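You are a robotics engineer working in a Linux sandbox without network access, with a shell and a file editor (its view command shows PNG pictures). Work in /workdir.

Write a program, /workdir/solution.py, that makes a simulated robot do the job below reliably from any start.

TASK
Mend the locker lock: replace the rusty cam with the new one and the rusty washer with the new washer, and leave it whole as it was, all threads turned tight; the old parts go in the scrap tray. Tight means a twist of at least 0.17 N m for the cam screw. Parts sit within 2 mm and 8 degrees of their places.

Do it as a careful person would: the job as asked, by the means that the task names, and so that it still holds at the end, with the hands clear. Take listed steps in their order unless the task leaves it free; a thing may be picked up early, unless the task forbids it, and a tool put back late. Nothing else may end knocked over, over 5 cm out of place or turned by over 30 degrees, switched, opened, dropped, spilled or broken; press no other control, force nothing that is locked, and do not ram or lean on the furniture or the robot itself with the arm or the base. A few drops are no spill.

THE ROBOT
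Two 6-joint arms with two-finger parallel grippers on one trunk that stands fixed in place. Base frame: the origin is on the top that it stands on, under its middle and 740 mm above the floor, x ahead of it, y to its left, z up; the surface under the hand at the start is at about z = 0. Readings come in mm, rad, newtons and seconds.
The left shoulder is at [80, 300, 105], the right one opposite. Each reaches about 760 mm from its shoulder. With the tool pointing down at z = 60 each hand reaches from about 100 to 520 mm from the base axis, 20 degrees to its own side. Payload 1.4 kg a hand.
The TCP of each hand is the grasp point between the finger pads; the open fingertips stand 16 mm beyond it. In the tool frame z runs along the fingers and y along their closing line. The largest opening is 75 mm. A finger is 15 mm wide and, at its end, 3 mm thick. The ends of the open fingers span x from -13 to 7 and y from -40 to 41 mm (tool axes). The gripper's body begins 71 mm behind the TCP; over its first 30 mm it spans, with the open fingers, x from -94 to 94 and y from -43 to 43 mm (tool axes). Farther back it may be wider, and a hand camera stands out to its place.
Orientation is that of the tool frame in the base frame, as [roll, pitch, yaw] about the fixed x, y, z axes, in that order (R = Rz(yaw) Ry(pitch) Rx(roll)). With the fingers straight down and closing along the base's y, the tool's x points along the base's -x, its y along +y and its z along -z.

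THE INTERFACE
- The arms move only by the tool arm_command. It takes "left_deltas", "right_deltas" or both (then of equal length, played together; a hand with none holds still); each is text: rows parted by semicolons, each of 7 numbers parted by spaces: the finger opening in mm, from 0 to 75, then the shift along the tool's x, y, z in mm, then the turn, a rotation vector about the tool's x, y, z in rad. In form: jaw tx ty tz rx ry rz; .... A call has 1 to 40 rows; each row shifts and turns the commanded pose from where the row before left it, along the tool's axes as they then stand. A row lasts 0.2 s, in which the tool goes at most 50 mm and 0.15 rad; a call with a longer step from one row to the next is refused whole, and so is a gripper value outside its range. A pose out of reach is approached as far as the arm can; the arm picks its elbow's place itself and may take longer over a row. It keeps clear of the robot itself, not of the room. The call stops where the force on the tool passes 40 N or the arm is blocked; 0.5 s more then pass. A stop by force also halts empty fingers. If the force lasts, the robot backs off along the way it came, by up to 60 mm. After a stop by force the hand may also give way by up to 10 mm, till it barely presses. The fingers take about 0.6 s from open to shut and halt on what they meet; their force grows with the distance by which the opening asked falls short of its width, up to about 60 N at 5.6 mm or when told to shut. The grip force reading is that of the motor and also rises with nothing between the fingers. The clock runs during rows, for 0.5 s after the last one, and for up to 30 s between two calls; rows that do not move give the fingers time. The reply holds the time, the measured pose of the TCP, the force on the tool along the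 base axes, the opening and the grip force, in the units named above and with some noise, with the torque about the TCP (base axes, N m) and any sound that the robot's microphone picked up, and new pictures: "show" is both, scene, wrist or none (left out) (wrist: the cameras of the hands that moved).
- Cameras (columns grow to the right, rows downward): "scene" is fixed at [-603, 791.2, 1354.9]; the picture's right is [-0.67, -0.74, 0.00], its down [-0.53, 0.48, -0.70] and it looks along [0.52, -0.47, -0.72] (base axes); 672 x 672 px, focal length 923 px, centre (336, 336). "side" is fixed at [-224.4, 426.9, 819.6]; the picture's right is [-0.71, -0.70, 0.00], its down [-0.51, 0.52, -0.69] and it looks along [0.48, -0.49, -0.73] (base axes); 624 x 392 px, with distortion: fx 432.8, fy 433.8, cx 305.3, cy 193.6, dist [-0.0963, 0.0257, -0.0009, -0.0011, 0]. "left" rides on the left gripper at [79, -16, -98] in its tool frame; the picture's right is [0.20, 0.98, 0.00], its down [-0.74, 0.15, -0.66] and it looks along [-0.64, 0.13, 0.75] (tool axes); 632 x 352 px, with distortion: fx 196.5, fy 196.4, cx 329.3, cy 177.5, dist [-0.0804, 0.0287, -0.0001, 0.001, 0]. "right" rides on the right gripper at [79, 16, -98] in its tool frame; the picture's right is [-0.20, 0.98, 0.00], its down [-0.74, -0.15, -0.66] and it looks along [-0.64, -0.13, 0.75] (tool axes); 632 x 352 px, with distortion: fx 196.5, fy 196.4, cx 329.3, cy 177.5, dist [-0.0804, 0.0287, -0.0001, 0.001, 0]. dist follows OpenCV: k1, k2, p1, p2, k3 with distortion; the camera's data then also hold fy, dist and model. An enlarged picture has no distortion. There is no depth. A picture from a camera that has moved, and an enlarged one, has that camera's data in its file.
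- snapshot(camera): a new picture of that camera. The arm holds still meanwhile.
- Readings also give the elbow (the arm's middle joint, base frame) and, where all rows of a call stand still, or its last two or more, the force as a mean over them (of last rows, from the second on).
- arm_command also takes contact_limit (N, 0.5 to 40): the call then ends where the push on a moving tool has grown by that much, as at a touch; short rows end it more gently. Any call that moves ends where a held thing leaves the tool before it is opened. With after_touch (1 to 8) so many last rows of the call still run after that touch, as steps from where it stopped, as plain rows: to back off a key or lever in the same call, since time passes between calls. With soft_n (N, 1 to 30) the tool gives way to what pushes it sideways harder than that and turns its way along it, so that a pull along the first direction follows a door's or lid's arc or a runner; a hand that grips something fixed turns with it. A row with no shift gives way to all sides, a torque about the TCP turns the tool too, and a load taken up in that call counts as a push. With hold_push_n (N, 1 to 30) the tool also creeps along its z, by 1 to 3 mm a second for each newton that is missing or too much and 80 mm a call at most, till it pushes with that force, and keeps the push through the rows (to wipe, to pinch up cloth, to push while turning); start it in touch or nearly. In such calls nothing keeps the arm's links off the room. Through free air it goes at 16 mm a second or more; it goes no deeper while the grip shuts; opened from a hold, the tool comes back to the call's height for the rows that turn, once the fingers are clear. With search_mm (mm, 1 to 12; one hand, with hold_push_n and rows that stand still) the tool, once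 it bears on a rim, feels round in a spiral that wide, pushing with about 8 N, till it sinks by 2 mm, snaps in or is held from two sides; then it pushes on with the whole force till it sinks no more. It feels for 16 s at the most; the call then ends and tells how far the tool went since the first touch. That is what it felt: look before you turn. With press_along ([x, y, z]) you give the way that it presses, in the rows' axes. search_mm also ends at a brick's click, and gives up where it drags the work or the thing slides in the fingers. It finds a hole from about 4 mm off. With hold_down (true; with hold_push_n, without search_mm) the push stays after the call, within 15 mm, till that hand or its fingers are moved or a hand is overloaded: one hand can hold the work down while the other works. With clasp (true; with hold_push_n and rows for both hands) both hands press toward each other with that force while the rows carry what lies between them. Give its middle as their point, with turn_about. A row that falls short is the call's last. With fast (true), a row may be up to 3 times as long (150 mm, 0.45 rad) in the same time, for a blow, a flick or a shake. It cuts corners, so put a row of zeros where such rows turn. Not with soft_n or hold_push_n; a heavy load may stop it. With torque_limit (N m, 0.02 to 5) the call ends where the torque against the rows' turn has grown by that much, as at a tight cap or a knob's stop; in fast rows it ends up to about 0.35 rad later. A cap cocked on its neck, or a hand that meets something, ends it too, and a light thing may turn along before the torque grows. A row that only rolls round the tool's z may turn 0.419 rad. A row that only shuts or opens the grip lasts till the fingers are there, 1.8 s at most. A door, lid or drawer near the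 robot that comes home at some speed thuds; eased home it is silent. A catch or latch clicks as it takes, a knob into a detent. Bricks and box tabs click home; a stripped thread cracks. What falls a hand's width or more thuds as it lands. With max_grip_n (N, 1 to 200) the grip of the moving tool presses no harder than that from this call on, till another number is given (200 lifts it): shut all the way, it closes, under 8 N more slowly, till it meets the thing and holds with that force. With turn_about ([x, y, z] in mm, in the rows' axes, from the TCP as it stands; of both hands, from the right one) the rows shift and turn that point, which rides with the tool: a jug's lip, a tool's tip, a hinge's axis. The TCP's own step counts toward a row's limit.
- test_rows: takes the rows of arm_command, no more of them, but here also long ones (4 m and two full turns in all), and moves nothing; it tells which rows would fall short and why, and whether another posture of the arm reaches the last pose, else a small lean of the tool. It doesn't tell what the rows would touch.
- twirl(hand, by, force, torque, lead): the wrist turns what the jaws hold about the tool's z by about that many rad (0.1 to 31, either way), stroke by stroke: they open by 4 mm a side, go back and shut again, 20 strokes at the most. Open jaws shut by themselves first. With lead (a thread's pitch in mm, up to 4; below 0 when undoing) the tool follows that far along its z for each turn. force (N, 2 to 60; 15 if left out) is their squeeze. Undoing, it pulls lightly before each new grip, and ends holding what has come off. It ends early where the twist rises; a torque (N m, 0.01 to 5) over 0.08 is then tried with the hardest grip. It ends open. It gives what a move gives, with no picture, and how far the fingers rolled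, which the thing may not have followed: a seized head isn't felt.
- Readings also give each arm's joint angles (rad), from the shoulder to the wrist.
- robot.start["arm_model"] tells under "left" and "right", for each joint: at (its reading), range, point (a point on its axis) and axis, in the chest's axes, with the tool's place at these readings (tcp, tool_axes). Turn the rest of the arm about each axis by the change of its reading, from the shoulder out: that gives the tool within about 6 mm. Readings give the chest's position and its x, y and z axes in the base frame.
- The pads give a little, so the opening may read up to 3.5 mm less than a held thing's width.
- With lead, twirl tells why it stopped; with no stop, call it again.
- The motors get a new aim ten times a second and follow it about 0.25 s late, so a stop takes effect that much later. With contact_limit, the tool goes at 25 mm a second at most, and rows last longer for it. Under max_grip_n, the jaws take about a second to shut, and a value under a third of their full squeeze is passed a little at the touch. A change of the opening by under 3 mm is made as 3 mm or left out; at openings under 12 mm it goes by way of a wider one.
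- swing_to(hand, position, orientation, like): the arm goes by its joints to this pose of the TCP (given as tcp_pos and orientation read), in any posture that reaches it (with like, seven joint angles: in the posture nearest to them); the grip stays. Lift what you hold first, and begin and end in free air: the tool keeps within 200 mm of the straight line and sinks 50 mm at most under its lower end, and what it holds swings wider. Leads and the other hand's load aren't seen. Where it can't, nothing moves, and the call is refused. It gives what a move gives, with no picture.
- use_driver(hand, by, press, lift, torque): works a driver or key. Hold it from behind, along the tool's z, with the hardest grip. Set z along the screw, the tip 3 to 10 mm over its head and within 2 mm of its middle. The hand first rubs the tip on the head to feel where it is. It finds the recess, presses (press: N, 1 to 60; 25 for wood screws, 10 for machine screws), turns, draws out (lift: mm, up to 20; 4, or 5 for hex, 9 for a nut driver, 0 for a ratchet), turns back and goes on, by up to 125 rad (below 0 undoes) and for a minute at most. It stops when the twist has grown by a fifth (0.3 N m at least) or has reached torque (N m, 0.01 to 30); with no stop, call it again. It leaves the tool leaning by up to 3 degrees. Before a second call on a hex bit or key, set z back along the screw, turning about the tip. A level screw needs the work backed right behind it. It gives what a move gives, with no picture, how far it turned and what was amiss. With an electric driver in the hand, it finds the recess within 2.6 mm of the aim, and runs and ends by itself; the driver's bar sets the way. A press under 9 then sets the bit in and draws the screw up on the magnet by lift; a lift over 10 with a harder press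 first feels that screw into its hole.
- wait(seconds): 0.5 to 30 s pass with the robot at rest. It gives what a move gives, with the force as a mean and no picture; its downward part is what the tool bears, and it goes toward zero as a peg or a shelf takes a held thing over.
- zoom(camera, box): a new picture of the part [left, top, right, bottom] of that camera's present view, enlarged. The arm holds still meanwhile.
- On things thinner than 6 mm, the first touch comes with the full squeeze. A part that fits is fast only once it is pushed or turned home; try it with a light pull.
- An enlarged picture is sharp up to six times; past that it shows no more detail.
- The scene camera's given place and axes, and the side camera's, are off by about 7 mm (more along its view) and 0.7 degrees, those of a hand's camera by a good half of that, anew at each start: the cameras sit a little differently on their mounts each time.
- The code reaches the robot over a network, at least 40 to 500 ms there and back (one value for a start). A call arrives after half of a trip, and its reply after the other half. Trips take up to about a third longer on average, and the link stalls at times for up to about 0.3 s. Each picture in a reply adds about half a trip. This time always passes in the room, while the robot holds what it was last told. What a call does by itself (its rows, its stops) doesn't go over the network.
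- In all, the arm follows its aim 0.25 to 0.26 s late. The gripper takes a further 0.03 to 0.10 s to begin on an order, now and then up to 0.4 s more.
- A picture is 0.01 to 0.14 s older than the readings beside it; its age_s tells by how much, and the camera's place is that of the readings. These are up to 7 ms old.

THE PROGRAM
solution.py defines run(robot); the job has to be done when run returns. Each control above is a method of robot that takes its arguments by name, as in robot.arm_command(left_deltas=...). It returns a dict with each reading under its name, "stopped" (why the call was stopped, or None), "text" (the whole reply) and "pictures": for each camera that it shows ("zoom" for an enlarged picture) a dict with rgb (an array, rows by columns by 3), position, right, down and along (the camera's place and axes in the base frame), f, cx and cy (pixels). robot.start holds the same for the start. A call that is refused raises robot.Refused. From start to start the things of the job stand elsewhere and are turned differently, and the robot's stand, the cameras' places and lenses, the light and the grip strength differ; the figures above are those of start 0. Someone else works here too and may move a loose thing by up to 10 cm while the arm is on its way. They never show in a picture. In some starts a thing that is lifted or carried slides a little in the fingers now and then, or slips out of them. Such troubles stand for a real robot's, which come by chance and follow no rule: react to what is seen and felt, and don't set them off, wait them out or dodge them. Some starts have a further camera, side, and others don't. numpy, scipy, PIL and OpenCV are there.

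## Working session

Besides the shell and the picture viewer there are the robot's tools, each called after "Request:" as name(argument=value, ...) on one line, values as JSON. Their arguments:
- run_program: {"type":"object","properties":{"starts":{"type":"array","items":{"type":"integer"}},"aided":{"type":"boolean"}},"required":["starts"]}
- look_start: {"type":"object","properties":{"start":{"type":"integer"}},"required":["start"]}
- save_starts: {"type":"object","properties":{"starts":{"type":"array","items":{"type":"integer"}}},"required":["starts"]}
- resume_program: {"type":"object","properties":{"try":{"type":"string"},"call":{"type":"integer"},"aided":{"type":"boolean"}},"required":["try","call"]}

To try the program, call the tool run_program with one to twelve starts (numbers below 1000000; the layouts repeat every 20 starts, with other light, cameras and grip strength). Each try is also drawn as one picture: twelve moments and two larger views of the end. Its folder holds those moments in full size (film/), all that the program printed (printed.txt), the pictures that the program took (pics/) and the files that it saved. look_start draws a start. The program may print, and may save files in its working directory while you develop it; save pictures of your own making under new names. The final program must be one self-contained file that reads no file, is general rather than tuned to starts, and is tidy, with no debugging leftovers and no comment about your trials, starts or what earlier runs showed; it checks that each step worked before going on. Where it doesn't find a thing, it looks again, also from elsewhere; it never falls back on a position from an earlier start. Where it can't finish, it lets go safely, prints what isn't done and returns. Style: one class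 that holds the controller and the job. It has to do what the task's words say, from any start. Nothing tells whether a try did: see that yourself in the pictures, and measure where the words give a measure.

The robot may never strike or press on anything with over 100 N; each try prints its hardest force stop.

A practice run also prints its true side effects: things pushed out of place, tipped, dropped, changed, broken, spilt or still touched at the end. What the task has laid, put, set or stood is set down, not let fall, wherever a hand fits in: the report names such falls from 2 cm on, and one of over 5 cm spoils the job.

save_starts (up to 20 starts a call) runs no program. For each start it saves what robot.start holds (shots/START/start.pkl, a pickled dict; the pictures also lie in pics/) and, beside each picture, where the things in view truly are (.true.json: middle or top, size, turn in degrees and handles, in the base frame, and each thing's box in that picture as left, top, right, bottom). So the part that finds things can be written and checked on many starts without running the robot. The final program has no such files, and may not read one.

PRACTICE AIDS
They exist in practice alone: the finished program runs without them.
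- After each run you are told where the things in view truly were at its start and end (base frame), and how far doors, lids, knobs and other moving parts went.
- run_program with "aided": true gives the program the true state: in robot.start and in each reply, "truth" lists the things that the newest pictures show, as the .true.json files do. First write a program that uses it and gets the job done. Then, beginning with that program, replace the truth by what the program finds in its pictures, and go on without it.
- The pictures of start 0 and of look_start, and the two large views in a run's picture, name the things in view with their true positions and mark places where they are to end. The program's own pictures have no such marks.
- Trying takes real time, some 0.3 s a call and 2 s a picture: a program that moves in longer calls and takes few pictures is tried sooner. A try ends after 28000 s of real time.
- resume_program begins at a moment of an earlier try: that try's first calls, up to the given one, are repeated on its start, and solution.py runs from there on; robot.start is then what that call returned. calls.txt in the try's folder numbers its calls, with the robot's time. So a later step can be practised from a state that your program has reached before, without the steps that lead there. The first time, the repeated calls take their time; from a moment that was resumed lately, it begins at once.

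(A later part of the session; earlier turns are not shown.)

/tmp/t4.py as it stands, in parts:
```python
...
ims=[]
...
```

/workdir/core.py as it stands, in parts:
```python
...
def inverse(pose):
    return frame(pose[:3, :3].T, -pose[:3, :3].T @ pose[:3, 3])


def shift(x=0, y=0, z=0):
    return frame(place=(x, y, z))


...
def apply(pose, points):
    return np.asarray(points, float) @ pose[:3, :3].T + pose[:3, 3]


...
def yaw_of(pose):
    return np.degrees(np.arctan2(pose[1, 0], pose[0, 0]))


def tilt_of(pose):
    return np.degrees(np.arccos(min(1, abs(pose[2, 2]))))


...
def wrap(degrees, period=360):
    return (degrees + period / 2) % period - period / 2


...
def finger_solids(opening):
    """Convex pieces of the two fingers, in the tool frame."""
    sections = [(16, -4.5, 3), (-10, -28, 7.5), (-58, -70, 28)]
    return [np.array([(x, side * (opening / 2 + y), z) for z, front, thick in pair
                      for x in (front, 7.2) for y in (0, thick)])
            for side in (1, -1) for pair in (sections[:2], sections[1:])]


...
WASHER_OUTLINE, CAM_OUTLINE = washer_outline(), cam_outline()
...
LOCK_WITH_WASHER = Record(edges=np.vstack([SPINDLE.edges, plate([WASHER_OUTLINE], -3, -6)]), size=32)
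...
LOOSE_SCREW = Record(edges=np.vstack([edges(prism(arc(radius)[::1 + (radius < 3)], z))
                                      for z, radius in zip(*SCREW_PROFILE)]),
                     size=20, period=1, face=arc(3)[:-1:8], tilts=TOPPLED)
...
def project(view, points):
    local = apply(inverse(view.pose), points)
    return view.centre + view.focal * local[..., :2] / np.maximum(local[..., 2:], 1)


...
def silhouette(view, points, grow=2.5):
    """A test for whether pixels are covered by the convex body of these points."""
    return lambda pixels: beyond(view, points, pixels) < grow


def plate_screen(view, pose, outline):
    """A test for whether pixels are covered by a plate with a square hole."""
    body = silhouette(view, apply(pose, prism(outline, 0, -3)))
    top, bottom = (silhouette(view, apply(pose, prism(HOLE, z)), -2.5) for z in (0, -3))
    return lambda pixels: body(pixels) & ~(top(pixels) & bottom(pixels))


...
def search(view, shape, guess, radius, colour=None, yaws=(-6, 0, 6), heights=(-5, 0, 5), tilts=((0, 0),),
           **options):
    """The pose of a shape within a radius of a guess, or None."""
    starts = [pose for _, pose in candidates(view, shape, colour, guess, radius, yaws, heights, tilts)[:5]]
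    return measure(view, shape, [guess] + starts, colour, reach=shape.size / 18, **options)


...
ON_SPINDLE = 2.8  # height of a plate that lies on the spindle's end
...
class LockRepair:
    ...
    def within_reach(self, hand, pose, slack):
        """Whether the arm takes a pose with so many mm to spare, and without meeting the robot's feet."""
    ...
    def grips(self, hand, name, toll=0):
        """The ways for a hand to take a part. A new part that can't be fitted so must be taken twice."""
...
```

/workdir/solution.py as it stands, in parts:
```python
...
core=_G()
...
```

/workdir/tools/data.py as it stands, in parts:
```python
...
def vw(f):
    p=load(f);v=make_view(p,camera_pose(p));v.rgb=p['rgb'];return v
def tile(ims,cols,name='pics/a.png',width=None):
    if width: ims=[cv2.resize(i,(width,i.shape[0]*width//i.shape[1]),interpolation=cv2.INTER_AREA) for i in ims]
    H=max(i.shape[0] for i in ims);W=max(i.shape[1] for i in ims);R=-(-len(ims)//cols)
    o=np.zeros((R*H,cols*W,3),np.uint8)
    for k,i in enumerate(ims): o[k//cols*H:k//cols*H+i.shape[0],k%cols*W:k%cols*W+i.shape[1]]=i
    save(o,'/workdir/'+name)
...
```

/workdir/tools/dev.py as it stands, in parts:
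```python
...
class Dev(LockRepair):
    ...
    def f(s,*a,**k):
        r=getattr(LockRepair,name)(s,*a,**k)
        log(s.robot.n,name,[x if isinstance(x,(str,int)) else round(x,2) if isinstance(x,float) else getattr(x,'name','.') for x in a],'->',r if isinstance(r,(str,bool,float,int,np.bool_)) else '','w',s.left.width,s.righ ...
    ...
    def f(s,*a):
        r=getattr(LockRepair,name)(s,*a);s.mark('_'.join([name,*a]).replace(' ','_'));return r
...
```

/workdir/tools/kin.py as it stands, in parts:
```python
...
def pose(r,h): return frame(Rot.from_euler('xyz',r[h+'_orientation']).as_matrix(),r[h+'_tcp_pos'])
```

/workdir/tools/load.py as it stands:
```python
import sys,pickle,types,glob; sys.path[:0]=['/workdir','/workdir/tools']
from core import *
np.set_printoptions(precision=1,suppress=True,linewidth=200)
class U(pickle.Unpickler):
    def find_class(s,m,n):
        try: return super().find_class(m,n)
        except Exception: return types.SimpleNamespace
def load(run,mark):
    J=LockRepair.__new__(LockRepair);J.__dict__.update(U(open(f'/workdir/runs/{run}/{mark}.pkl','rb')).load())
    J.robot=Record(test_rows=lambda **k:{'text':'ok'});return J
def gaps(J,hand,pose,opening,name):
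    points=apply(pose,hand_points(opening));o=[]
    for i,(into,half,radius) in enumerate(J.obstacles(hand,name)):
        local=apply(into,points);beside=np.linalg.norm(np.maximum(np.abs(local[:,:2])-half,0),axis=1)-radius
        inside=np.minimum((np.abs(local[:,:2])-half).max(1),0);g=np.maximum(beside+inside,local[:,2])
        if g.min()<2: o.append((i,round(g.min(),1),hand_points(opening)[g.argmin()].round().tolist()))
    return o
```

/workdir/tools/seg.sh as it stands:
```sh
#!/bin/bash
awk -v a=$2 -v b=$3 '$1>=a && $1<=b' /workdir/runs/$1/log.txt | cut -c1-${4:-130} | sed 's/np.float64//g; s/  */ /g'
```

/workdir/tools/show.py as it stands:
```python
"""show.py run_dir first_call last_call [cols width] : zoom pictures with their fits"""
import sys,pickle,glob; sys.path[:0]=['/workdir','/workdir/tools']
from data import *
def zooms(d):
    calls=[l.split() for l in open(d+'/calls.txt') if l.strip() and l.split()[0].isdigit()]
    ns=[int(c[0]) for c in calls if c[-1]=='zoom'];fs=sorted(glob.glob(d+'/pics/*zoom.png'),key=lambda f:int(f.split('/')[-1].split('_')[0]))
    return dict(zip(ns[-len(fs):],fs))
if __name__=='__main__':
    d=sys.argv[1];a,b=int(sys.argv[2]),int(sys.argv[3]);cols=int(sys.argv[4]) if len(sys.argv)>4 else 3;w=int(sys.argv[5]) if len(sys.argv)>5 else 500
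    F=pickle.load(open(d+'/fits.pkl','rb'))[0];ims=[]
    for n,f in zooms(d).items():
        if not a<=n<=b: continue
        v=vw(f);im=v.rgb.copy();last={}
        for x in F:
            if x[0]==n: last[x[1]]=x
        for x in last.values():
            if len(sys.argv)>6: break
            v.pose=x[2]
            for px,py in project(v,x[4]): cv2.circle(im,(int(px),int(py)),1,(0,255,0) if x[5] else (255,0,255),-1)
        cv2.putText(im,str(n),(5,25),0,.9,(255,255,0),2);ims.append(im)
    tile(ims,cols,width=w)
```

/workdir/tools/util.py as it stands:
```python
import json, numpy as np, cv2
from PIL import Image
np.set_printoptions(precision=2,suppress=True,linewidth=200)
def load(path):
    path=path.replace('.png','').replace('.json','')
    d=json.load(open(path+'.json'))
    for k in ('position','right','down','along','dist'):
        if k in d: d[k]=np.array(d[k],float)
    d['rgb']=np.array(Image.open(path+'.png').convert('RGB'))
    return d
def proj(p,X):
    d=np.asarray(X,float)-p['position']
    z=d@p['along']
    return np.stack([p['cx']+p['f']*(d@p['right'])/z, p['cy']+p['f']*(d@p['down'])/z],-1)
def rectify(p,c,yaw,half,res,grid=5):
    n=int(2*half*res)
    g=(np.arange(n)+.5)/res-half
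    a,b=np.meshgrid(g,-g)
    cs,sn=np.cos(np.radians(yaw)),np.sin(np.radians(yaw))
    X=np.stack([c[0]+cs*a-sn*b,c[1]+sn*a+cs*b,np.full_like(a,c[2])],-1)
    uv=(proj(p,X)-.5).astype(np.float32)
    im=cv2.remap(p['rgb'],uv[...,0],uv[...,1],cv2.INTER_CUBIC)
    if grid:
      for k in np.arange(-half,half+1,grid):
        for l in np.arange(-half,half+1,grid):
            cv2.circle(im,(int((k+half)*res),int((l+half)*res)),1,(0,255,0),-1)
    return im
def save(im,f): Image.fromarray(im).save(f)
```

View /workdir/pics/a.png

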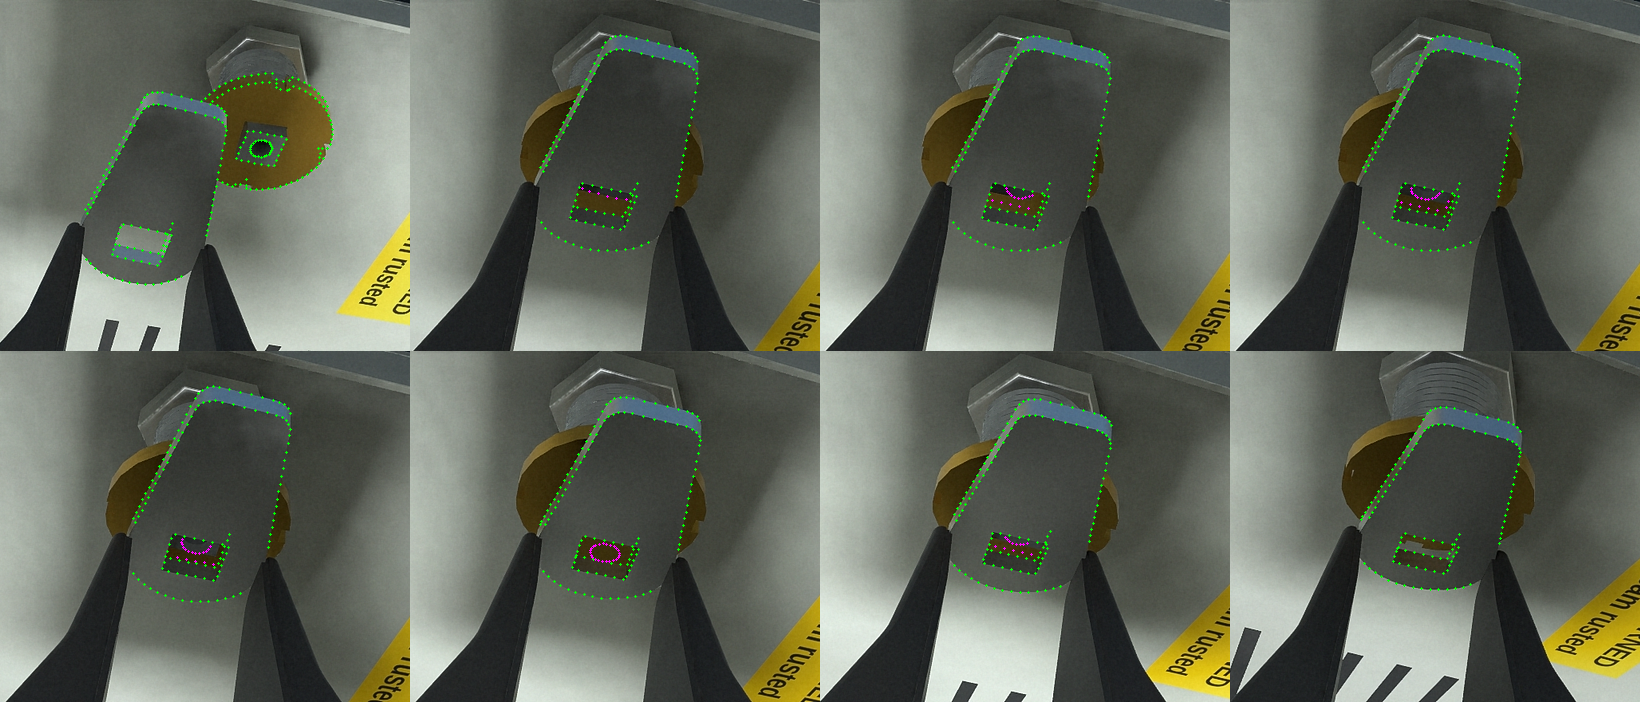

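```bash
cd /workdir && cat tools/data.py | head -30; cat > /tmp/t2.py <<'EOF'
import sys,re; sys.path[:0]=['/workdir','/workdir/tools']
from load import *
from data import vw
from show import zooms
import core
def one(run):
    d='/workdir/runs/'+run;F=pickle.load(open(d+'/fits.pkl','rb'))[0];Z=zooms(d);J=load(run,'get_ready');out=[]
    ns=sorted({f[0] for f in F if f[1]=='SPINDLE'}&{f[0] for f in F if f[1]=='CAM'})[:22]
    for n in ns:
        cam=[f for f in F if f[0]==n and f[1]=='CAM'][-1];sp=[f for f in F if f[0]==n and f[1]=='SPINDLE'][-1]
        lock=[f for f in F if f[0]<n and f[1]=='LOCK_WITH_WASHER' and f[5]][-1][3]
        v=vw(Z[n]);v.pose=cam[2];part=cam[3]
        hand=min(J.hands,key=lambda h:np.linalg.norm(apply(v.pose@inverse(h.mount),(1.4,0,15))[:3]-part[:3,3])+5*abs((inverse(part)@v.pose@inverse(h.mount))[0,1]))
        tool=v.pose@inverse(hand.mount)
        v.screens=[silhouette(v,apply(tool,s),4) for s in finger_solids(22.3)]+[plate_screen(v,part,CAM_OUTLINE)]
        h=(inverse(lock)@part)[2,3];end=lock@shift(z=h-ON_SPINDLE)
        got=[];_f=core.fit
        def fit(*a,**k): got.append(_f(*a,**k));return got[-1]
        core.fit=fit
        r=core.search(v,LOCK_WITH_WASHER,end,4,yaws=(0,),heights=(0,),least=.5,slack=(3,3,.01,.01,.01,1.5));core.fit=_f
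        b=max(got,key=lambda f:f.score)
        out.append('%d h%.1f %s|%s %.2f/%.2f'%(n,h,(inverse(sp[3])@part)[:2,3].round(1) if sp[5] else '-',(inverse(b.pose)@part)[:2,3].round(1),b.score,b.share))
    return run+'\n  '+'; '.join(out)
from multiprocessing import Pool
for o in Pool(2).map(one,[x.split('/')[-1] for x in sorted(glob.glob('/workdir/runs/060_*'))]): print(o)
EOF
python3 /tmp/t2.py
```

```text
import sys,json,glob,pickle; sys.path[:0]=['/workdir','/workdir/tools']
import numpy as np,cv2
from util import load,save
import core
from core import *
def shots(run='019',starts=range(10)):
    out=[]
    for s in starts:
        d=f'/workdir/runs/{run}_start{s}'
        L=json.load(open(f'/workdir/shots/{s}/pics/000_scene.true.json'))['things']
        for c in ('side','left','right'): L+=json.load(open(f'/workdir/shots/{s}/pics/000_{c}.true.json'))['things']
        truth={t['name']:t for t in L}
        for f,(tag,h,T,w) in zip(sorted(glob.glob(d+'/pics/*zoom.png')),json.load(open(d+'/tags.json'))):
            out.append(Record(start=s,file=f,tag=tag,hand=h,pose=np.array(T),width=w,truth=truth))
    return out
def vw(f):
    p=load(f);v=make_view(p,camera_pose(p));v.rgb=p['rgb'];return v
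def tile(ims,cols,name='pics/a.png',width=None):
    if width: ims=[cv2.resize(i,(width,i.shape[0]*width//i.shape[1]),interpolation=cv2.INTER_AREA) for i in ims]
    H=max(i.shape[0] for i in ims);W=max(i.shape[1] for i in ims);R=-(-len(ims)//cols)
    o=np.zeros((R*H,cols*W,3),np.uint8)
    for k,i in enumerate(ims): o[k//cols*H:k//cols*H+i.shape[0],k%cols*W:k%cols*W+i.shape[1]]=i
    save(o,'/workdir/'+name)
def overlay(v,items,k=2,crop=None):
    im=cv2.resize(v.rgb,None,fx=k,fy=k,interpolation=cv2.INTER_CUBIC)
    for (sh,T),c in zip(items,[(0,255,0),(255,0,255),(0,255,255),(255,255,0)]):
        for x,y in project(v,apply(T,shown_edges(v,sh,T)[:,:3])): cv2.circle(im,(int(x*k),int(y*k)),1,c,-1)
    if crop is not None:
        x,y=(project(v,crop[0])*k).astype(int);r=int(crop[1]*k*v.focal/np.linalg.norm(crop[0]-v.pose[:3,3]))
        im=cv2.resize(np.pad(im,((r,r),(r,r),(0,0)))[max(y,0):y+2*r,max(x,0):x+2*r],(480,480))
060_start81
  322 h4.4 -|[-3.5  0.2] 0.50/0.25; 324 h4.3 -|[-3.5 -1. ] 0.59/0.26; 326 h4.4 -|[-3.6 -1.3] 0.62/0.27; 328 h4.4 -|[-3.6 -1.1] 0.60/0.26; 330 h4.0 -|[-3.3 -1.2] 0.58/0.28; 332 h3.7 -|[-3.7 -1.7] 0.72/0.24; 334 h3.4 -|[-3.6 -1.3] 0.61/0.26; 336 h2.8 -|[-3.1 -0.9] 0.66/0.28; 338 h2.7 -|[-2.9 -0.8] 0.69/0.27; 340 h2.9 -|[-0.7  0.1] 0.38/0.29; 342 h2.7 -|[-0.6 -0.2] 0.35/0.29; 344 h2.6 -|[-0.3 -0. ] 0.39/0.27; 346 h2.5 -|[-3.   0.1] 0.78/0.27; 348 h2.4 -|[-0.3 -0.1] 0.40/0.26; 364 h4.9 -|[-2.6  0.4] 0.37/0.28; 366 h4.6 -|[-3.5 -0. ] 0.30/0.26; 368 h4.7 -|[-2.1  0.1] 0.37/0.29; 370 h4.5 -|[-4.7 -0.4] 0.49/0.27; 372 h4.6 -|[-4.3 -0.5] 0.48/0.26; 374 h4.2 -|[-3.9 -1.2] 0.48/0.27; 376 h4.1 -|[-4.3 -0.8] 0.57/0.26; 378 h4.1 -|[-3.8 -1.4] 0.48/0.26
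060_start82
  
060_start83
  333 h5.1 [-0.8 -1.1]|[ 0.3 -1. ] 0.49/0.26; 335 h5.2 [-0.5 -0.5]|[ 0.6 -0.5] 0.49/0.26; 337 h4.5 [ 1.  -0.1]|[1.7 0.3] 0.48/0.24; 339 h4.6 -|[1.6 0.6] 0.52/0.27; 341 h4.2 -|[ 0.9 -0.6] 0.54/0.27; 343 h4.2 [ 0.2 -1. ]|[ 0.7 -0.9] 0.50/0.27; 345 h3.7 -|[ 0.8 -0.1] 0.51/0.24; 347 h4.4 [-0.7 -1.2]|[-0.  -0.9] 0.52/0.26; 349 h4.4 -|[0.5 0. ] 0.48/0.23; 351 h4.3 [-0.2 -0.8]|[ 0.4 -0.7] 0.51/0.25; 353 h3.8 -|[0.8 0.2] 0.54/0.24; 355 h3.8 [ 2.3 -0.5]|[ 0.8 -0.4] 0.58/0.27; 357 h3.7 [-1.   0.6]|[-0.5  0.6] 0.56/0.26; 359 h3.7 -|[-0.2  0.2] 0.58/0.22; 375 h3.4 [ 1.3 -0.5]|[ 1.4 -0.3] 0.63/0.27; 377 h3.3 [ 1.2 -0.3]|[ 1.4 -0.1] 0.68/0.25; 379 h3.6 [ 0.4 -0.3]|[ 0.8 -0.2] 0.56/0.27; 381 h3.6 [-0.2 -0.4]|[ 0.3 -0.3] 0.61/0.25; 383 h3.6 -|[0.3 0. ] 0.62/0.23; 385 h3.6 [ 0.2 -1.2]|[ 0.6 -1.1] 0.62/0.27; 387 h3.6 [ 0.3 -0.6]|[ 0.7 -0.5] 0.63/0.26; 389 h3.4 [ 0.3 -0.4]|[ 0.7 -0.3] 0.62/0.27
060_start84
  358 h2.8 [-0.5  0.2]|[-0.6  0.2] 0.72/0.41; 360 h2.0 [ 0.1 -0.1]|[ 0.  -0.2] 0.68/0.40; 362 h2.0 [0.1 0.1]|[ 0.1 -0.1] 0.69/0.41
060_start85
  388 h2.1 [ 1.1 -2.1]|[ 0.9 -2. ] 0.86/0.45; 390 h2.3 [ 0.8 -1.4]|[ 0.5 -1.3] 0.84/0.46; 392 h1.6 [ 0.1 -0.7]|[ 0.  -0.7] 0.90/0.45
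060_start86
  
060_start87
  
060_start89
  298 h3.2 [ 1.  -0.2]|[ 1.  -0.1] 0.78/0.25; 300 h3.2 [ 0.8 -0.2]|[ 0.8 -0.1] 0.78/0.24; 302 h5.9 -|[-1.6 -0.1] 0.33/0.27; 304 h5.8 [-0.4  0.3]|[-2.4 -1. ] 0.62/0.28; 306 h5.6 [-0.2 -0.1]|[-2.1 -1.5] 0.61/0.27; 308 h5.6 [ 0.1 -0.2]|[-1.8 -1.6] 0.62/0.26; 310 h5.6 [-1.9 -2.2]|[-1.7 -1.7] 0.62/0.27; 312 h5.5 -|[1.  0.4] 0.55/0.26; 314 h5.6 -|[ 1.2 -1.4] 0.28/0.28; 316 h5.5 [0.7 0.7]|[-1.3 -0.9] 0.58/0.29; 318 h5.5 [-1.8 -1.9]|[-1.6 -1.4] 0.62/0.28; 320 h5.6 -|[1.3 0.4] 0.56/0.26; 322 h5.3 [0.9 0.9]|[-0.6 -0.9] 0.56/0.29; 324 h5.5 -|[-3.2 -2. ] 0.70/0.24
060_start90
  322 h2.2 [1.6 0.2]|[1.5 0.3] 0.79/0.26; 324 h2.0 [ 0.4 -0.2]|[ 0.3 -0.2] 0.75/0.28; 326 h2.0 [ 0.5 -0.2]|[ 0.5 -0.2] 0.71/0.28; 328 h0.9 [1.3 0.1]|[1.2 0. ] 0.67/0.25; 330 h1.0 [1.2 0.1]|[1.2 0. ] 0.67/0.25
060_start91
  
060_start93
  398 h3.7 [2.2 2.4]|[2.  2.4] 0.81/0.38; 400 h3.6 [-0.5  0.1]|[-0.6  0.1] 0.83/0.41; 402 h3.1 [-0.5  0.3]|[-0.5  0.4] 0.86/0.41; 404 h3.2 [ 0.4 -0.5]|[ 0.3 -0.5] 0.84/0.44; 406 h3.0 [ 0.  -0.6]|[-0.1 -0.5] 0.86/0.45; 408 h2.8 [ 0.  -0.3]|[-0.1 -0.3] 0.86/0.45; 410 h3.1 [ 0. -0.]|[-0. -0.] 0.85/0.42; 412 h2.2 [-0.4  0.1]|[-0.3  0.1] 0.82/0.41
060_start96
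  293 h3.3 [-0.2  1.2]|[-0.3  1.1] 0.84/0.42; 295 h2.7 [-0.2 -0. ]|[-0.2 -0.1] 0.83/0.41; 297 h2.4 [-0.3 -0.1]|[-0.3 -0.1] 0.83/0.41
```

```bash
cd /workdir && tools/seg.sh 060_start86 217 381 | grep -av "BOARD\|find" | cut -c1-112; python3 - <<'EOF'
import sys,pickle; sys.path[:0]=['/workdir','/workdir/tools']
from data import *
from show import zooms
d='runs/060_start86';F=pickle.load(open(d+'/fits.pkl','rb'))[0];Z=zooms(d);print([n for n in Z if n>217])
EOF
```

```text
217 red (array([212.9, 167.9, 35.8]), 80)
217 in_tray ['rusty washer'] -> True w 59.9 42.5 t 458.7
217 MARK scrap_rusty_washer 458.7
218 plan right cost 36.1 h30 l10 open 46 slack 15
220 fit WASHER OK 0.83 0.62 [ 201.88 -155.23 8.44] yaw 66.8 [ 11.6 -19.8]
221 plan right cost 41.8 h15 l10 open 39 slack 8
223 fit WASHER OK 0.89 0.60 [ 201.59 -156.6 8.75] yaw 66.9 [ 11.9 -19.7]
235 trim False 12 [ 7.4 -0.8 -12.4] -> [14.54 2.54 -8.73] [ 1.7 -5.5 -0.1]
235 pick ['.', 'new washer'] -> False w 59.9 39.1 t 491.6
237 fit WASHER OK 0.92 0.56 [ 201.25 -156.6 8.72] yaw 66.5 [ 9.8 -19.9]
238 plan right cost 42.3 h255 l20 open 46 slack 15
240 fit WASHER OK 0.90 0.72 [ 197.79 -156.98 9.23] yaw 67.0 [ 11.9 -19.1]
242 plan right cost 39.4 h255 l20 open 46 slack 8
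244 fit WASHER OK 0.91 0.72 [ 195.89 -155.92 9.56] yaw 67.2 [ 12.2 -19.3]
248 trim True 4 [ -0.1 -2.9 -12.3] -> [-0.71 0.02 0.13] [ 0.9 -0.7 -0.2]
249 fit WASHER OK 0.89 0.71 [ 195.4 -156.12 9.51] yaw 67.2 [ 12.3 -19.3]
254 trim True 5 [-2.5 1.1 -5.7] -> [-0.86 -0.68 -0.52] [ 0.7 -0.9 -0.2]
256 fit WASHER OK 0.90 0.72 [ 204.74 -152.43 9.59] yaw 73.8 [ 11.7 -18.6]
263 trim True 7 [ 5.6 -0.5 -1.8] -> [ 2.61 1.14 -1. ] [ 0.8 -0.7 0.8]
267 let_go ['right', 46] -> w 59.9 45.5 t 546.9
267 pick ['.', 'new washer'] -> False w 59.9 45.5 t 546.9
269 fit WASHER OK 0.87 0.71 [ 207.29 -151.1 9.54] yaw 73.3 [ 10.4 -16.7]
269 plan right cost 42.2 h0 l10 open 39 slack 15
271 fit WASHER OK 0.74 0.67 [ 209.98 -152.25 7.47] yaw 73.3 [ 10.1 -16.9]
272 plan right cost 51.6 h0 l10 open 39 slack 8
274 fit WASHER OK 0.88 0.68 [ 209.74 -152.61 7.05] yaw 73.3 [ 10.4 -16.8]
286 trim False 12 [ -6.7 1. -32. ] -> [ -5.89 1.37 -32.55] [ 0.5 2.9 -0.5]
286 pick ['.', 'new washer'] -> False w 59.9 38.5 t 581.8
288 fit WASHER OK 0.90 0.57 [ 208.98 -152.87 8.22] yaw 166.4 [ 9.1 -16.3]
288 plan right cost 48.7 h240 l20 open 46 slack 15
290 fit WASHER OK 0.88 0.72 [ 206.95 -152.71 8.64] yaw 73.2 [ 10.5 -16.4]
291 plan right cost 47.3 h240 l20 open 46 slack 8
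293 fit WASHER OK 0.89 0.72 [ 205.08 -151.43 8.77] yaw 73.4 [ 10.7 -16.5]
295 trim True 2 [ -0.3 -1.5 -11.6] -> [-0.33 -0.76 -1.15] [ 0.6 -0.2 0.3]
296 fit WASHER OK 0.89 0.72 [ 205.15 -151.96 8.79] yaw 73.2 [ 10.8 -16.6]
304 trim True 8 [-1.4 -0.2 -7.3] -> [ 1.4 -1.62 -0.47] [ 0. -0.9 -0.6]
306 fit WASHER OK 0.89 0.72 [ 208.28 -149.81 8.73] yaw 76.1 [ 10.8 -16.5]
313 trim True 7 [ 1.4 -2.5 -1.8] -> [ 0.32 -0.55 -0.78] [ 0.1 -0.5 -0.1]
315 STOP stopped in row 1 (right hand): the held thing left the tool; the commanded pose is now the measured one
321 let_go ['right', 46] -> w 59.9 45.5 t 638.2
321 pick ['.', 'new washer'] -> False w 59.9 45.5 t 638.2
323 fit WASHER OK 0.87 0.72 [ 209.43 -146.43 9.7 ] yaw 75.6 [ 10. -16.3]
323 plan right cost 47.4 h225 l20 open 46 slack 15
325 fit WASHER OK 0.87 0.72 [ 209.45 -146.99 8.79] yaw 169.0 [ 10. -16.2]
326 plan right cost 41.4 h225 l20 open 46 slack 8
328 fit WASHER OK 0.89 0.72 [ 209.15 -148.12 8.63] yaw 75.4 [ 10.2 -16.3]
340 trim False 12 [ 1.2 -3.6 -11.9] -> [-1.3 -2.11 -2.74] [-0.2 -0.1 -0.3]
340 pick ['.', 'new washer'] -> False w 59.9 45.5 t 671.7
342 fit WASHER OK 0.84 0.72 [ 208.06 -146.69 9.66] yaw 75.6 [ 10.3 -16.3]
342 plan right cost 47.3 h225 l20 open 46 slack 15
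344 fit WASHER OK 0.88 0.72 [ 208.95 -147.01 8.74] yaw 75.5 [ 10.1 -16.3]
345 plan right cost 47.5 h225 l20 open 46 slack 8
347 fit WASHER OK 0.89 0.72 [ 208.83 -147.76 8.66] yaw 75.5 [ 10.2 -16.3]
359 trim True 12 [ 0.9 -3.4 -12.6] -> [-0.15 -2.8 -1.82] [-0.5 -0.8 -0.3]
360 fit WASHER OK 0.88 0.72 [ 208.41 -148.63 8.6 ] yaw 75.5 [ 10.2 -16.3]
368 trim False 8 [-1.4 -2.6 -7.7] -> [-2.98 -4.95 -3.22] [-0.6 -0.7 -0.5]
368 pick ['.', 'new washer'] -> False w 59.9 45.5 t 717.5
370 fit WASHER OK 0.84 0.72 [ 208.65 -147.67 9.18] yaw 168.8 [ 10.3 -16.3]
370 plan right cost 48.2 h45 l10 open 46 slack 15
372 fit WASHER OK 0.72 0.64 [ 214.88 -145.86 7.7 ] yaw 75.3 [ 9.3 -16.8]
373 plan right cost 54.2 h75 l10 open 46 slack 8
375 fit WASHER NO 0.44 0.67 [ 215.78 -145.52 8.96] yaw 76.2 [ 9.5 -15.4]
375 fit WASHER NO 0.30 0.73 [ 202.04 -134.31 -4.27] yaw 95.6 [-23.4 1. ]
375 pick ['.', 'new washer'] -> False w 59.9 60.5 t 736.5
377 fit WASHER OK 0.79 0.54 [ 217.18 -145.54 10.32] yaw 76.7 [ 8.6 -13.7]
381 withdraw [] -> w 70.0 70.6 t 750.6
[220, 221, 223, 237, 240, 241, 244, 249, 256, 269, 271, 272, 274, 288, 290, 291, 293, 296, 306, 323, 325, 326, 328, 342, 344, 345, 347, 360, 370, 372, 373, 375, 377]
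```

```bash
cd /workdir && cat > tools/pick.py <<'EOF'
"""pick.py run cols width n n n ... : chosen zoom pictures with their fits"""
import sys,pickle; sys.path[:0]=['/workdir','/workdir/tools']
from data import *
from show import zooms
d='/workdir/runs/'+sys.argv[1];F=pickle.load(open(d+'/fits.pkl','rb'))[0];Z=zooms(d);ims=[]
for n in map(int,sys.argv[4:]):
    v=vw(Z[n]);im=v.rgb.copy();last={}
    for x in F:
        if x[0]==n: last[x[1]]=x
    for x in last.values():
        v.pose=x[2]
        for px,py in project(v,x[4])[::2]: cv2.circle(im,(int(px),int(py)),1,(0,255,0) if x[5] else (255,0,255),-1)
    cv2.putText(im,str(n),(5,25),0,.9,(255,255,0),2);ims.append(im)
tile(ims,int(sys.argv[2]),width=int(sys.argv[3]))
EOF
python3 tools/pick.py 060_start86 3 520 220 221 240 249 256 306 323 360 377; tools/seg.sh 049_start66 199 230 | grep -av "BOARD\|find" | cut -c1-112
```

```text
199 pick ['.', 'rusty washer'] -> True w 60.0 30.4 t 371.7
201 red (array([218. , 166.4, 36.1]), 80)
206 let_go ['right', 42] -> w 60.0 42.4 t 387.1
206 lay_down ['right', 'tray'] -> True w 60.0 42.4 t 387.1
208 red (array([214.4, 166.8, 37.1]), 80)
208 in_tray ['rusty washer'] -> True w 60.0 42.4 t 388.7
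208 MARK scrap_rusty_washer 388.7
209 plan right cost 22.8 h45 l10 open 46 slack 15
211 fit WASHER OK 0.83 0.61 [ 201.66 -154.63 9.46] yaw 66.2 [ 11.7 -20.3]
212 plan right cost 26.8 h30 l10 open 46 slack 8
214 fit WASHER OK 0.90 0.62 [ 200.31 -156.62 9.3 ] yaw 66.5 [ 11.9 -19.9]
226 trim False 12 [ -0. -5.1 -13. ] -> [-3.4 -5.66 -2.27] [-0.1 -0.8 -0.4]
226 pick ['.', 'new washer'] -> False w 60.0 46.4 t 414.2
228 fit WASHER OK 0.90 0.54 [ 199.85 -157.52 9.81] yaw 66.3 [ 11. -19.5]
229 plan right cost 27.2 h45 l10 open 46 slack 15
```

View /workdir/pics/a.png

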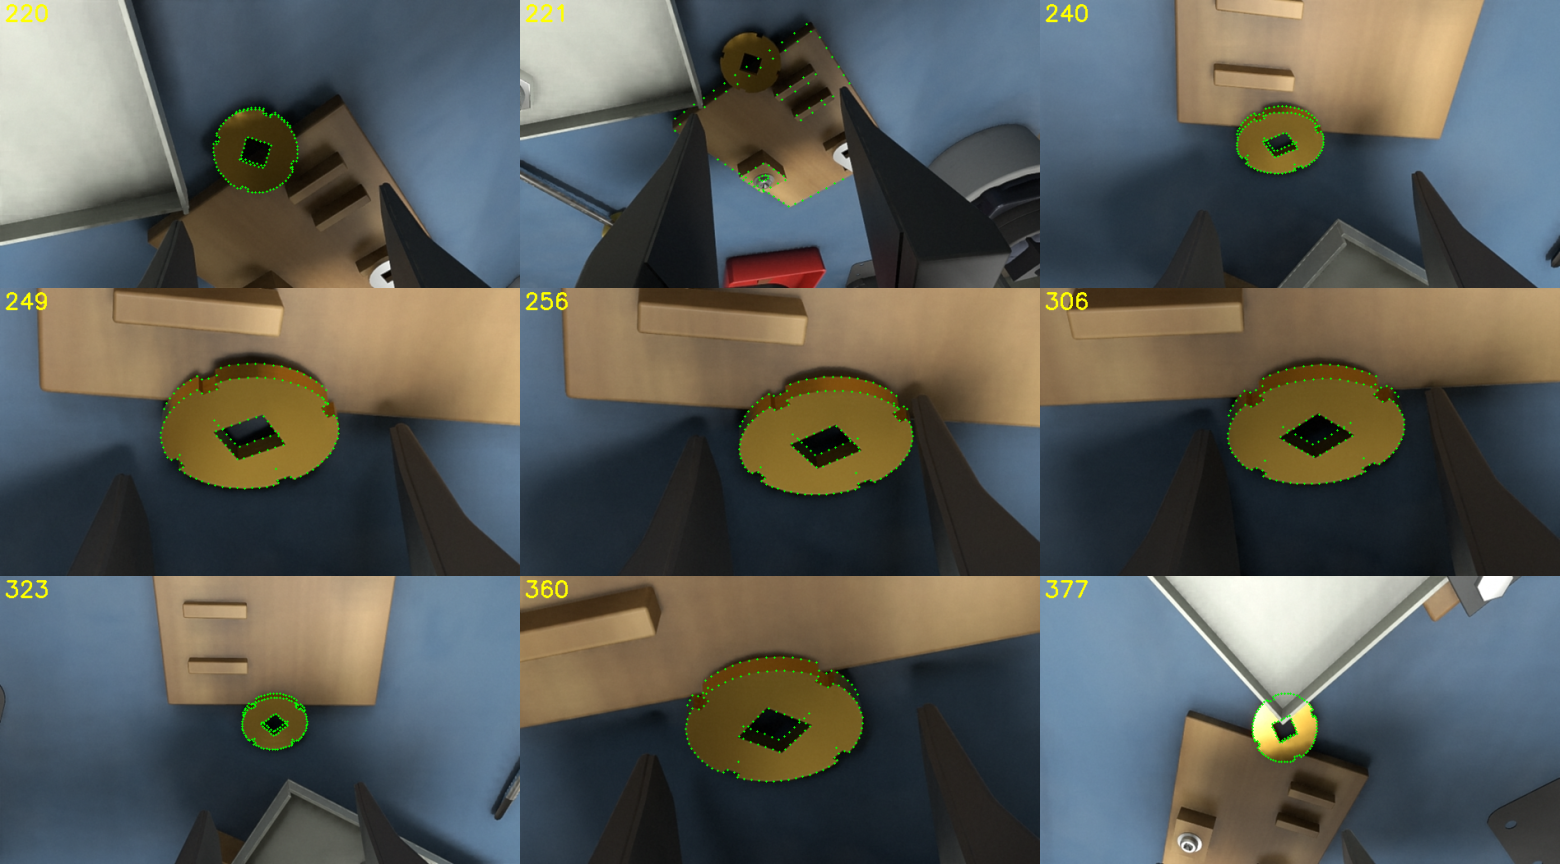

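```bash
cd /workdir && cat > /tmp/t3.py <<'EOF'
import sys,re; sys.path[:0]=['/workdir','/workdir/tools']
from load import *
from data import vw
from show import zooms
import core
def one(run):
    d='/workdir/runs/'+run;F=pickle.load(open(d+'/fits.pkl','rb'))[0];Z=zooms(d);out=[]
    try: J=load(run,'get_ready')
    except Exception: return run
    h=J.right
    for f in [f for f in F if f[1] in('HELD_SCREW','LOOSE_SCREW') and f[5] and (f[1]=='HELD_SCREW' or run<'050')][:8]:
        v=vw(Z[f[0]]);v.pose=f[2];tool=v.pose@inverse(h.mount)
        v.screens=[silhouette(v,apply(tool,s),4) for s in finger_solids(9)]
        b=max((fit(v,LOOSE_SCREW,f[3]@shift(z=z),slack=(2,2,2,3,6,.01),reach=.6) for z in(-1.5,-.7,0,.7,1.5)),key=lambda x:x.score)
        t=apply(inverse(b.pose)@tool,(1.4,0,16))
        out.append('%d z%.1f x%.1f (%.2f)'%(f[0],t[2],np.hypot(*t[:2]),b.score))
    return run+' '+'; '.join(out)
from multiprocessing import Pool
for o in Pool(2).map(one,[x.split('/')[-1] for x in sorted(glob.glob('/workdir/runs/060_*')+glob.glob('/workdir/runs/049_*'))]): print(o)
EOF
python3 /tmp/t3.py; tools/seg.sh 060_start87 417 470 | grep -av "trim True" | cut -c1-110; tools/seg.sh 060_start85 318 332 | cut -c1-110
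```

```text
049_start63 367 z0.3 x3.7 (0.73); 369 z0.0 x3.7 (0.73)
049_start66 141 z0.7 x3.1 (0.71); 143 z0.5 x3.2 (0.73); 356 z0.3 x0.7 (0.64); 358 z0.4 x0.7 (0.62)
049_start67 724 z0.0 x2.9 (0.80); 726 z0.3 x2.8 (0.74); 859 z0.5 x3.3 (0.79); 861 z1.0 x3.0 (0.68)
049_start68 205 z3.8 x1.1 (0.72); 207 z3.7 x1.2 (0.74); 361 z0.8 x1.8 (0.77); 363 z1.0 x1.7 (0.68)
049_start73 154 z0.6 x1.5 (0.77); 156 z0.8 x1.5 (0.76)
049_start76 137 z0.3 x1.1 (0.77); 139 z0.4 x1.0 (0.75); 301 z1.6 x0.5 (0.66); 303 z0.2 x0.6 (0.68)
049_start78
049_start79 
060_start81 1140 z0.9 x1.1 (0.77); 1142 z0.7 x1.2 (0.77); 1247 z0.6 x0.3 (0.72); 1249 z0.1 x0.6 (0.67)
060_start82 
060_start83 414 z1.6 x1.3 (0.74); 416 z1.1 x1.6 (0.77)
060_start84 180 z1.4 x2.1 (0.76); 182 z1.5 x2.0 (0.74); 391 z2.1 x0.2 (0.74); 393 z0.8 x1.0 (0.73)
060_start85 136 z1.6 x2.7 (0.75); 138 z2.0 x2.4 (0.77); 424 z1.3 x0.4 (0.73); 426 z1.1 x0.5 (0.71)
060_start86 145 z1.0 x1.1 (0.74); 147 z1.6 x0.6 (0.72)
060_start87 449 z2.3 x1.6 (0.71); 451 z1.2 x1.9 (0.73)
060_start89 337 z0.9 x2.7 (0.74); 339 z0.2 x3.2 (0.69)
060_start90 344 z1.0 x3.0 (0.69); 346 z0.8 x3.1 (0.72)
060_start91 255 z0.8 x0.6 (0.77); 257 z1.9 x0.1 (0.68)
060_start93 148 z0.7 x2.9 (0.75); 150 z0.6 x2.9 (0.75)
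060_start96 140 z1.1 x1.6 (0.72); 142 z1.0 x1.6 (0.72); 325 z-0.1 x2.2 (0.71); 327 z-0.2 x2.4 (0.73)
417 pick ['.', 'new cam'] -> True w 22.3 9.0 t 661.6
418 STOP stopped in row 7 (left hand): the held thing left the tool; the commanded pose is now the measured on
423 seat ['left'] -> False w 0.0 9.0 t 672.5
427 fit CAM OK 0.87 0.64 [205.5 51.54 7.58] yaw 75.2 [-12.7 0.9]
427 find ['left', 'new cam'] -> w 59.8 9.0 t 676.9
427 regain ['left', 'new cam'] -> w 59.8 9.0 t 676.9
442 plan None
442 plan None
447 fit BOARD OK 0.89 0.58 [163.15 37.92 8.09] yaw 82.9 [-1.1 -0.7]
449 fit HELD_SCREW OK 0.75 0.34 [193.76 27.6 47.35] yaw 83.4 [-0.5 0.8]
449 fit BLOCK OK 0.86 0.56 [195.28 30.53 23.42] yaw 82.7 [-1. -0.4]
451 fit HELD_SCREW OK 0.73 0.34 [195.2 28.33 40.34] yaw 83.4 [-0.9 0.2]
451 fit BLOCK OK 0.85 0.50 [195.39 30.43 23.03] yaw 82.4 [-1.4 -0.3]
453 fit BLOCK OK 0.83 0.47 [194.73 30.48 22.58] yaw 82.3 [-1.6 -0.1]
453 tip [-0.5 -0.8 4.1]
455 fit BLOCK OK 0.86 0.51 [194.92 30.23 22.45] yaw 82.3 [-1.6 -0.1]
455 tip [ 1.2 -0.8 3.3]
457 fit BLOCK OK 0.86 0.51 [195.08 29.62 22.52] yaw 82.4 [-1.4 -0. ]
457 tip [ 1.3 -0.2 3.2]
459 fit BLOCK OK 0.90 0.46 [194.95 30.27 22.49] yaw 82.5 [-1.5 -0. ]
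459 tip [ 0.5 -0. 1.8]
461 fit BLOCK OK 0.87 0.44 [194.37 30.5 22.45] yaw 82.4 [-1.6 -0. ]
461 tip [ 0.3 -0.2 1.4]
463 fit BLOCK OK 0.89 0.41 [194.28 30.68 22.65] yaw 82.5 [-1.5 -0.1]
463 tip [ 0.2 -0.1 0.7]
465 fit BLOCK OK 0.89 0.44 [194.65 30.35 22.84] yaw 82.5 [-1.5 -0.1]
465 tip [ 0.8 -0.2 0.3]
466 fit BLOCK OK 0.88 0.44 [194.55 30.42 22.67] yaw 82.5 [-1.6 -0.1]
466 tip [ 0.7 -0.2 0.4]
468 fit BLOCK OK 0.89 0.42 [194.95 29.95 22.8 ] yaw 82.5 [-1.5 0. ]
468 tip [ 0.4 -0.3 0.4]
470 fit BLOCK OK 0.90 0.41 [194.81 30.33 22.69] yaw 82.4 [-1.6 -0.1]
470 tip [ 0.4 -0.4 0.3]
323 trim True 7 [-0.1 -0.9 -1.4] -> [-0.46 -0.99 -0.65] [ 2.4 -0.8 0.3]
326 STOP stopped in row 4 (right hand): the held thing left the tool; the commanded pose is now the measured o
331 let_go ['right', 38] -> w 60.1 38.0 t 527.7
331 pick ['.', 'new cam'] -> False w 60.1 38.0 t 527.7
```

```bash
cd /workdir && cat > /tmp/t.py <<'EOF'
import sys; sys.path.insert(0,'/workdir/tools')
from load import *
import core
J=load('060_start87','fit_new_new_washer')
F=pickle.load(open('/workdir/runs/060_start87/fits.pkl','rb'))[0]
J.places['new cam']=[f for f in F if f[0]==427 and f[5]][-1][3];J.places['board']=[f for f in F if f[0]<427 and f[5] and f[1]=='BOARD'][-1][3]
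core.HOPELESS=1e9
for h in J.hands:
    o=sorted([x for x in J.grips(h,'new cam') if len(x.poses)==1],key=lambda x:x.cost)
    for p in o[:6]: print(h.name,round(p.cost-60),f"h{wrap(yaw_of(p.grip)+180)%360:.0f} l{tilt_of(p.grip):.0f}",p.opening,J.within_reach(h,p.poses[0],4),[(a,float(b)) for a,b,c in gaps(J,h,p.poses[0],p.opening,'new cam')])
EOF
python3 /tmp/t.py; python3 tools/pick.py 060_start87 2 520 427 447; grep -a -n "test_rows" runs/060_start87/calls.txt | wc -l
```

```text
left 121 h180 l37 38 True [(11, -10.4), (12, 1.9)]
left 122 h180 l25 38 True [(11, -10.4), (12, -0.8)]
left 123 h180 l30 38 True [(11, -10.4), (12, -0.4)]
left 124 h180 l44 38 True [(11, -10.5)]
left 125 h180 l20 38 True [(11, -10.3), (12, -1.6)]
left 126 h180 l15 38 True [(11, -10.3), (12, -2.0)]
right 159 h90 l37 52 True [(11, -4.2), (12, -9.6)]
right 163 h180 l37 38 False [(11, -10.4), (12, 1.9)]
right 163 h180 l44 38 False [(11, -10.5)]
right 165 h180 l25 38 False [(11, -10.4), (12, -0.8)]
right 165 h90 l44 52 True [(11, -4.3), (12, -9.9)]
right 166 h180 l10 38 False [(11, -10.7), (12, -2.4)]
39
```

View /workdir/pics/a.png

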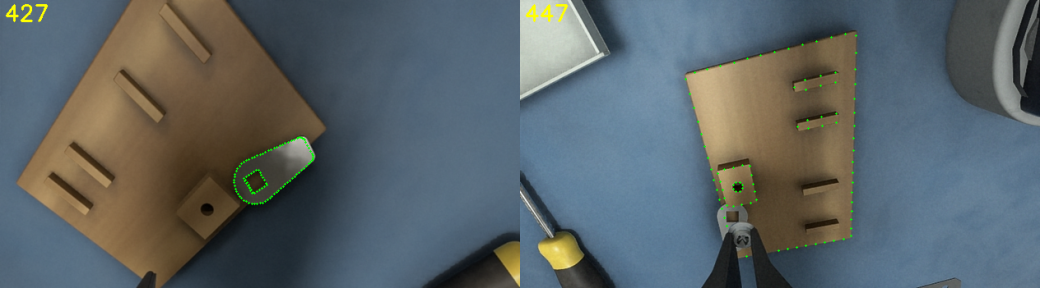

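```bash
cd /workdir && ls runs/060_start89/film | tail -4; tools/seg.sh 060_start89 214 224 | cut -c1-100; python3 tools/pick.py 060_start89 2 520 216 223
```

```text
08_514s.png
09_645s.png
10_849s.png
11_896s.png
214 pick ['.', 'rusty washer'] -> True w 30.2 9.0 t 426.0
216 red (array([312.7, 282.5, 30.9]), 123)
221 let_go ['left', 42] -> w 42.2 9.0 t 442.2
221 lay_down ['left', 'tray'] -> True w 42.2 9.0 t 442.2
223 red (array([304.1, 281.1, 34.2]), 122)
223 find ['left', 'tray'] -> w 42.2 9.0 t 443.7
223 in_tray ['rusty washer'] -> True w 42.2 9.0 t 443.7
223 MARK scrap_rusty_washer 443.7
224 plan left cost 11.0 h225 l15 open 46 slack 15
```

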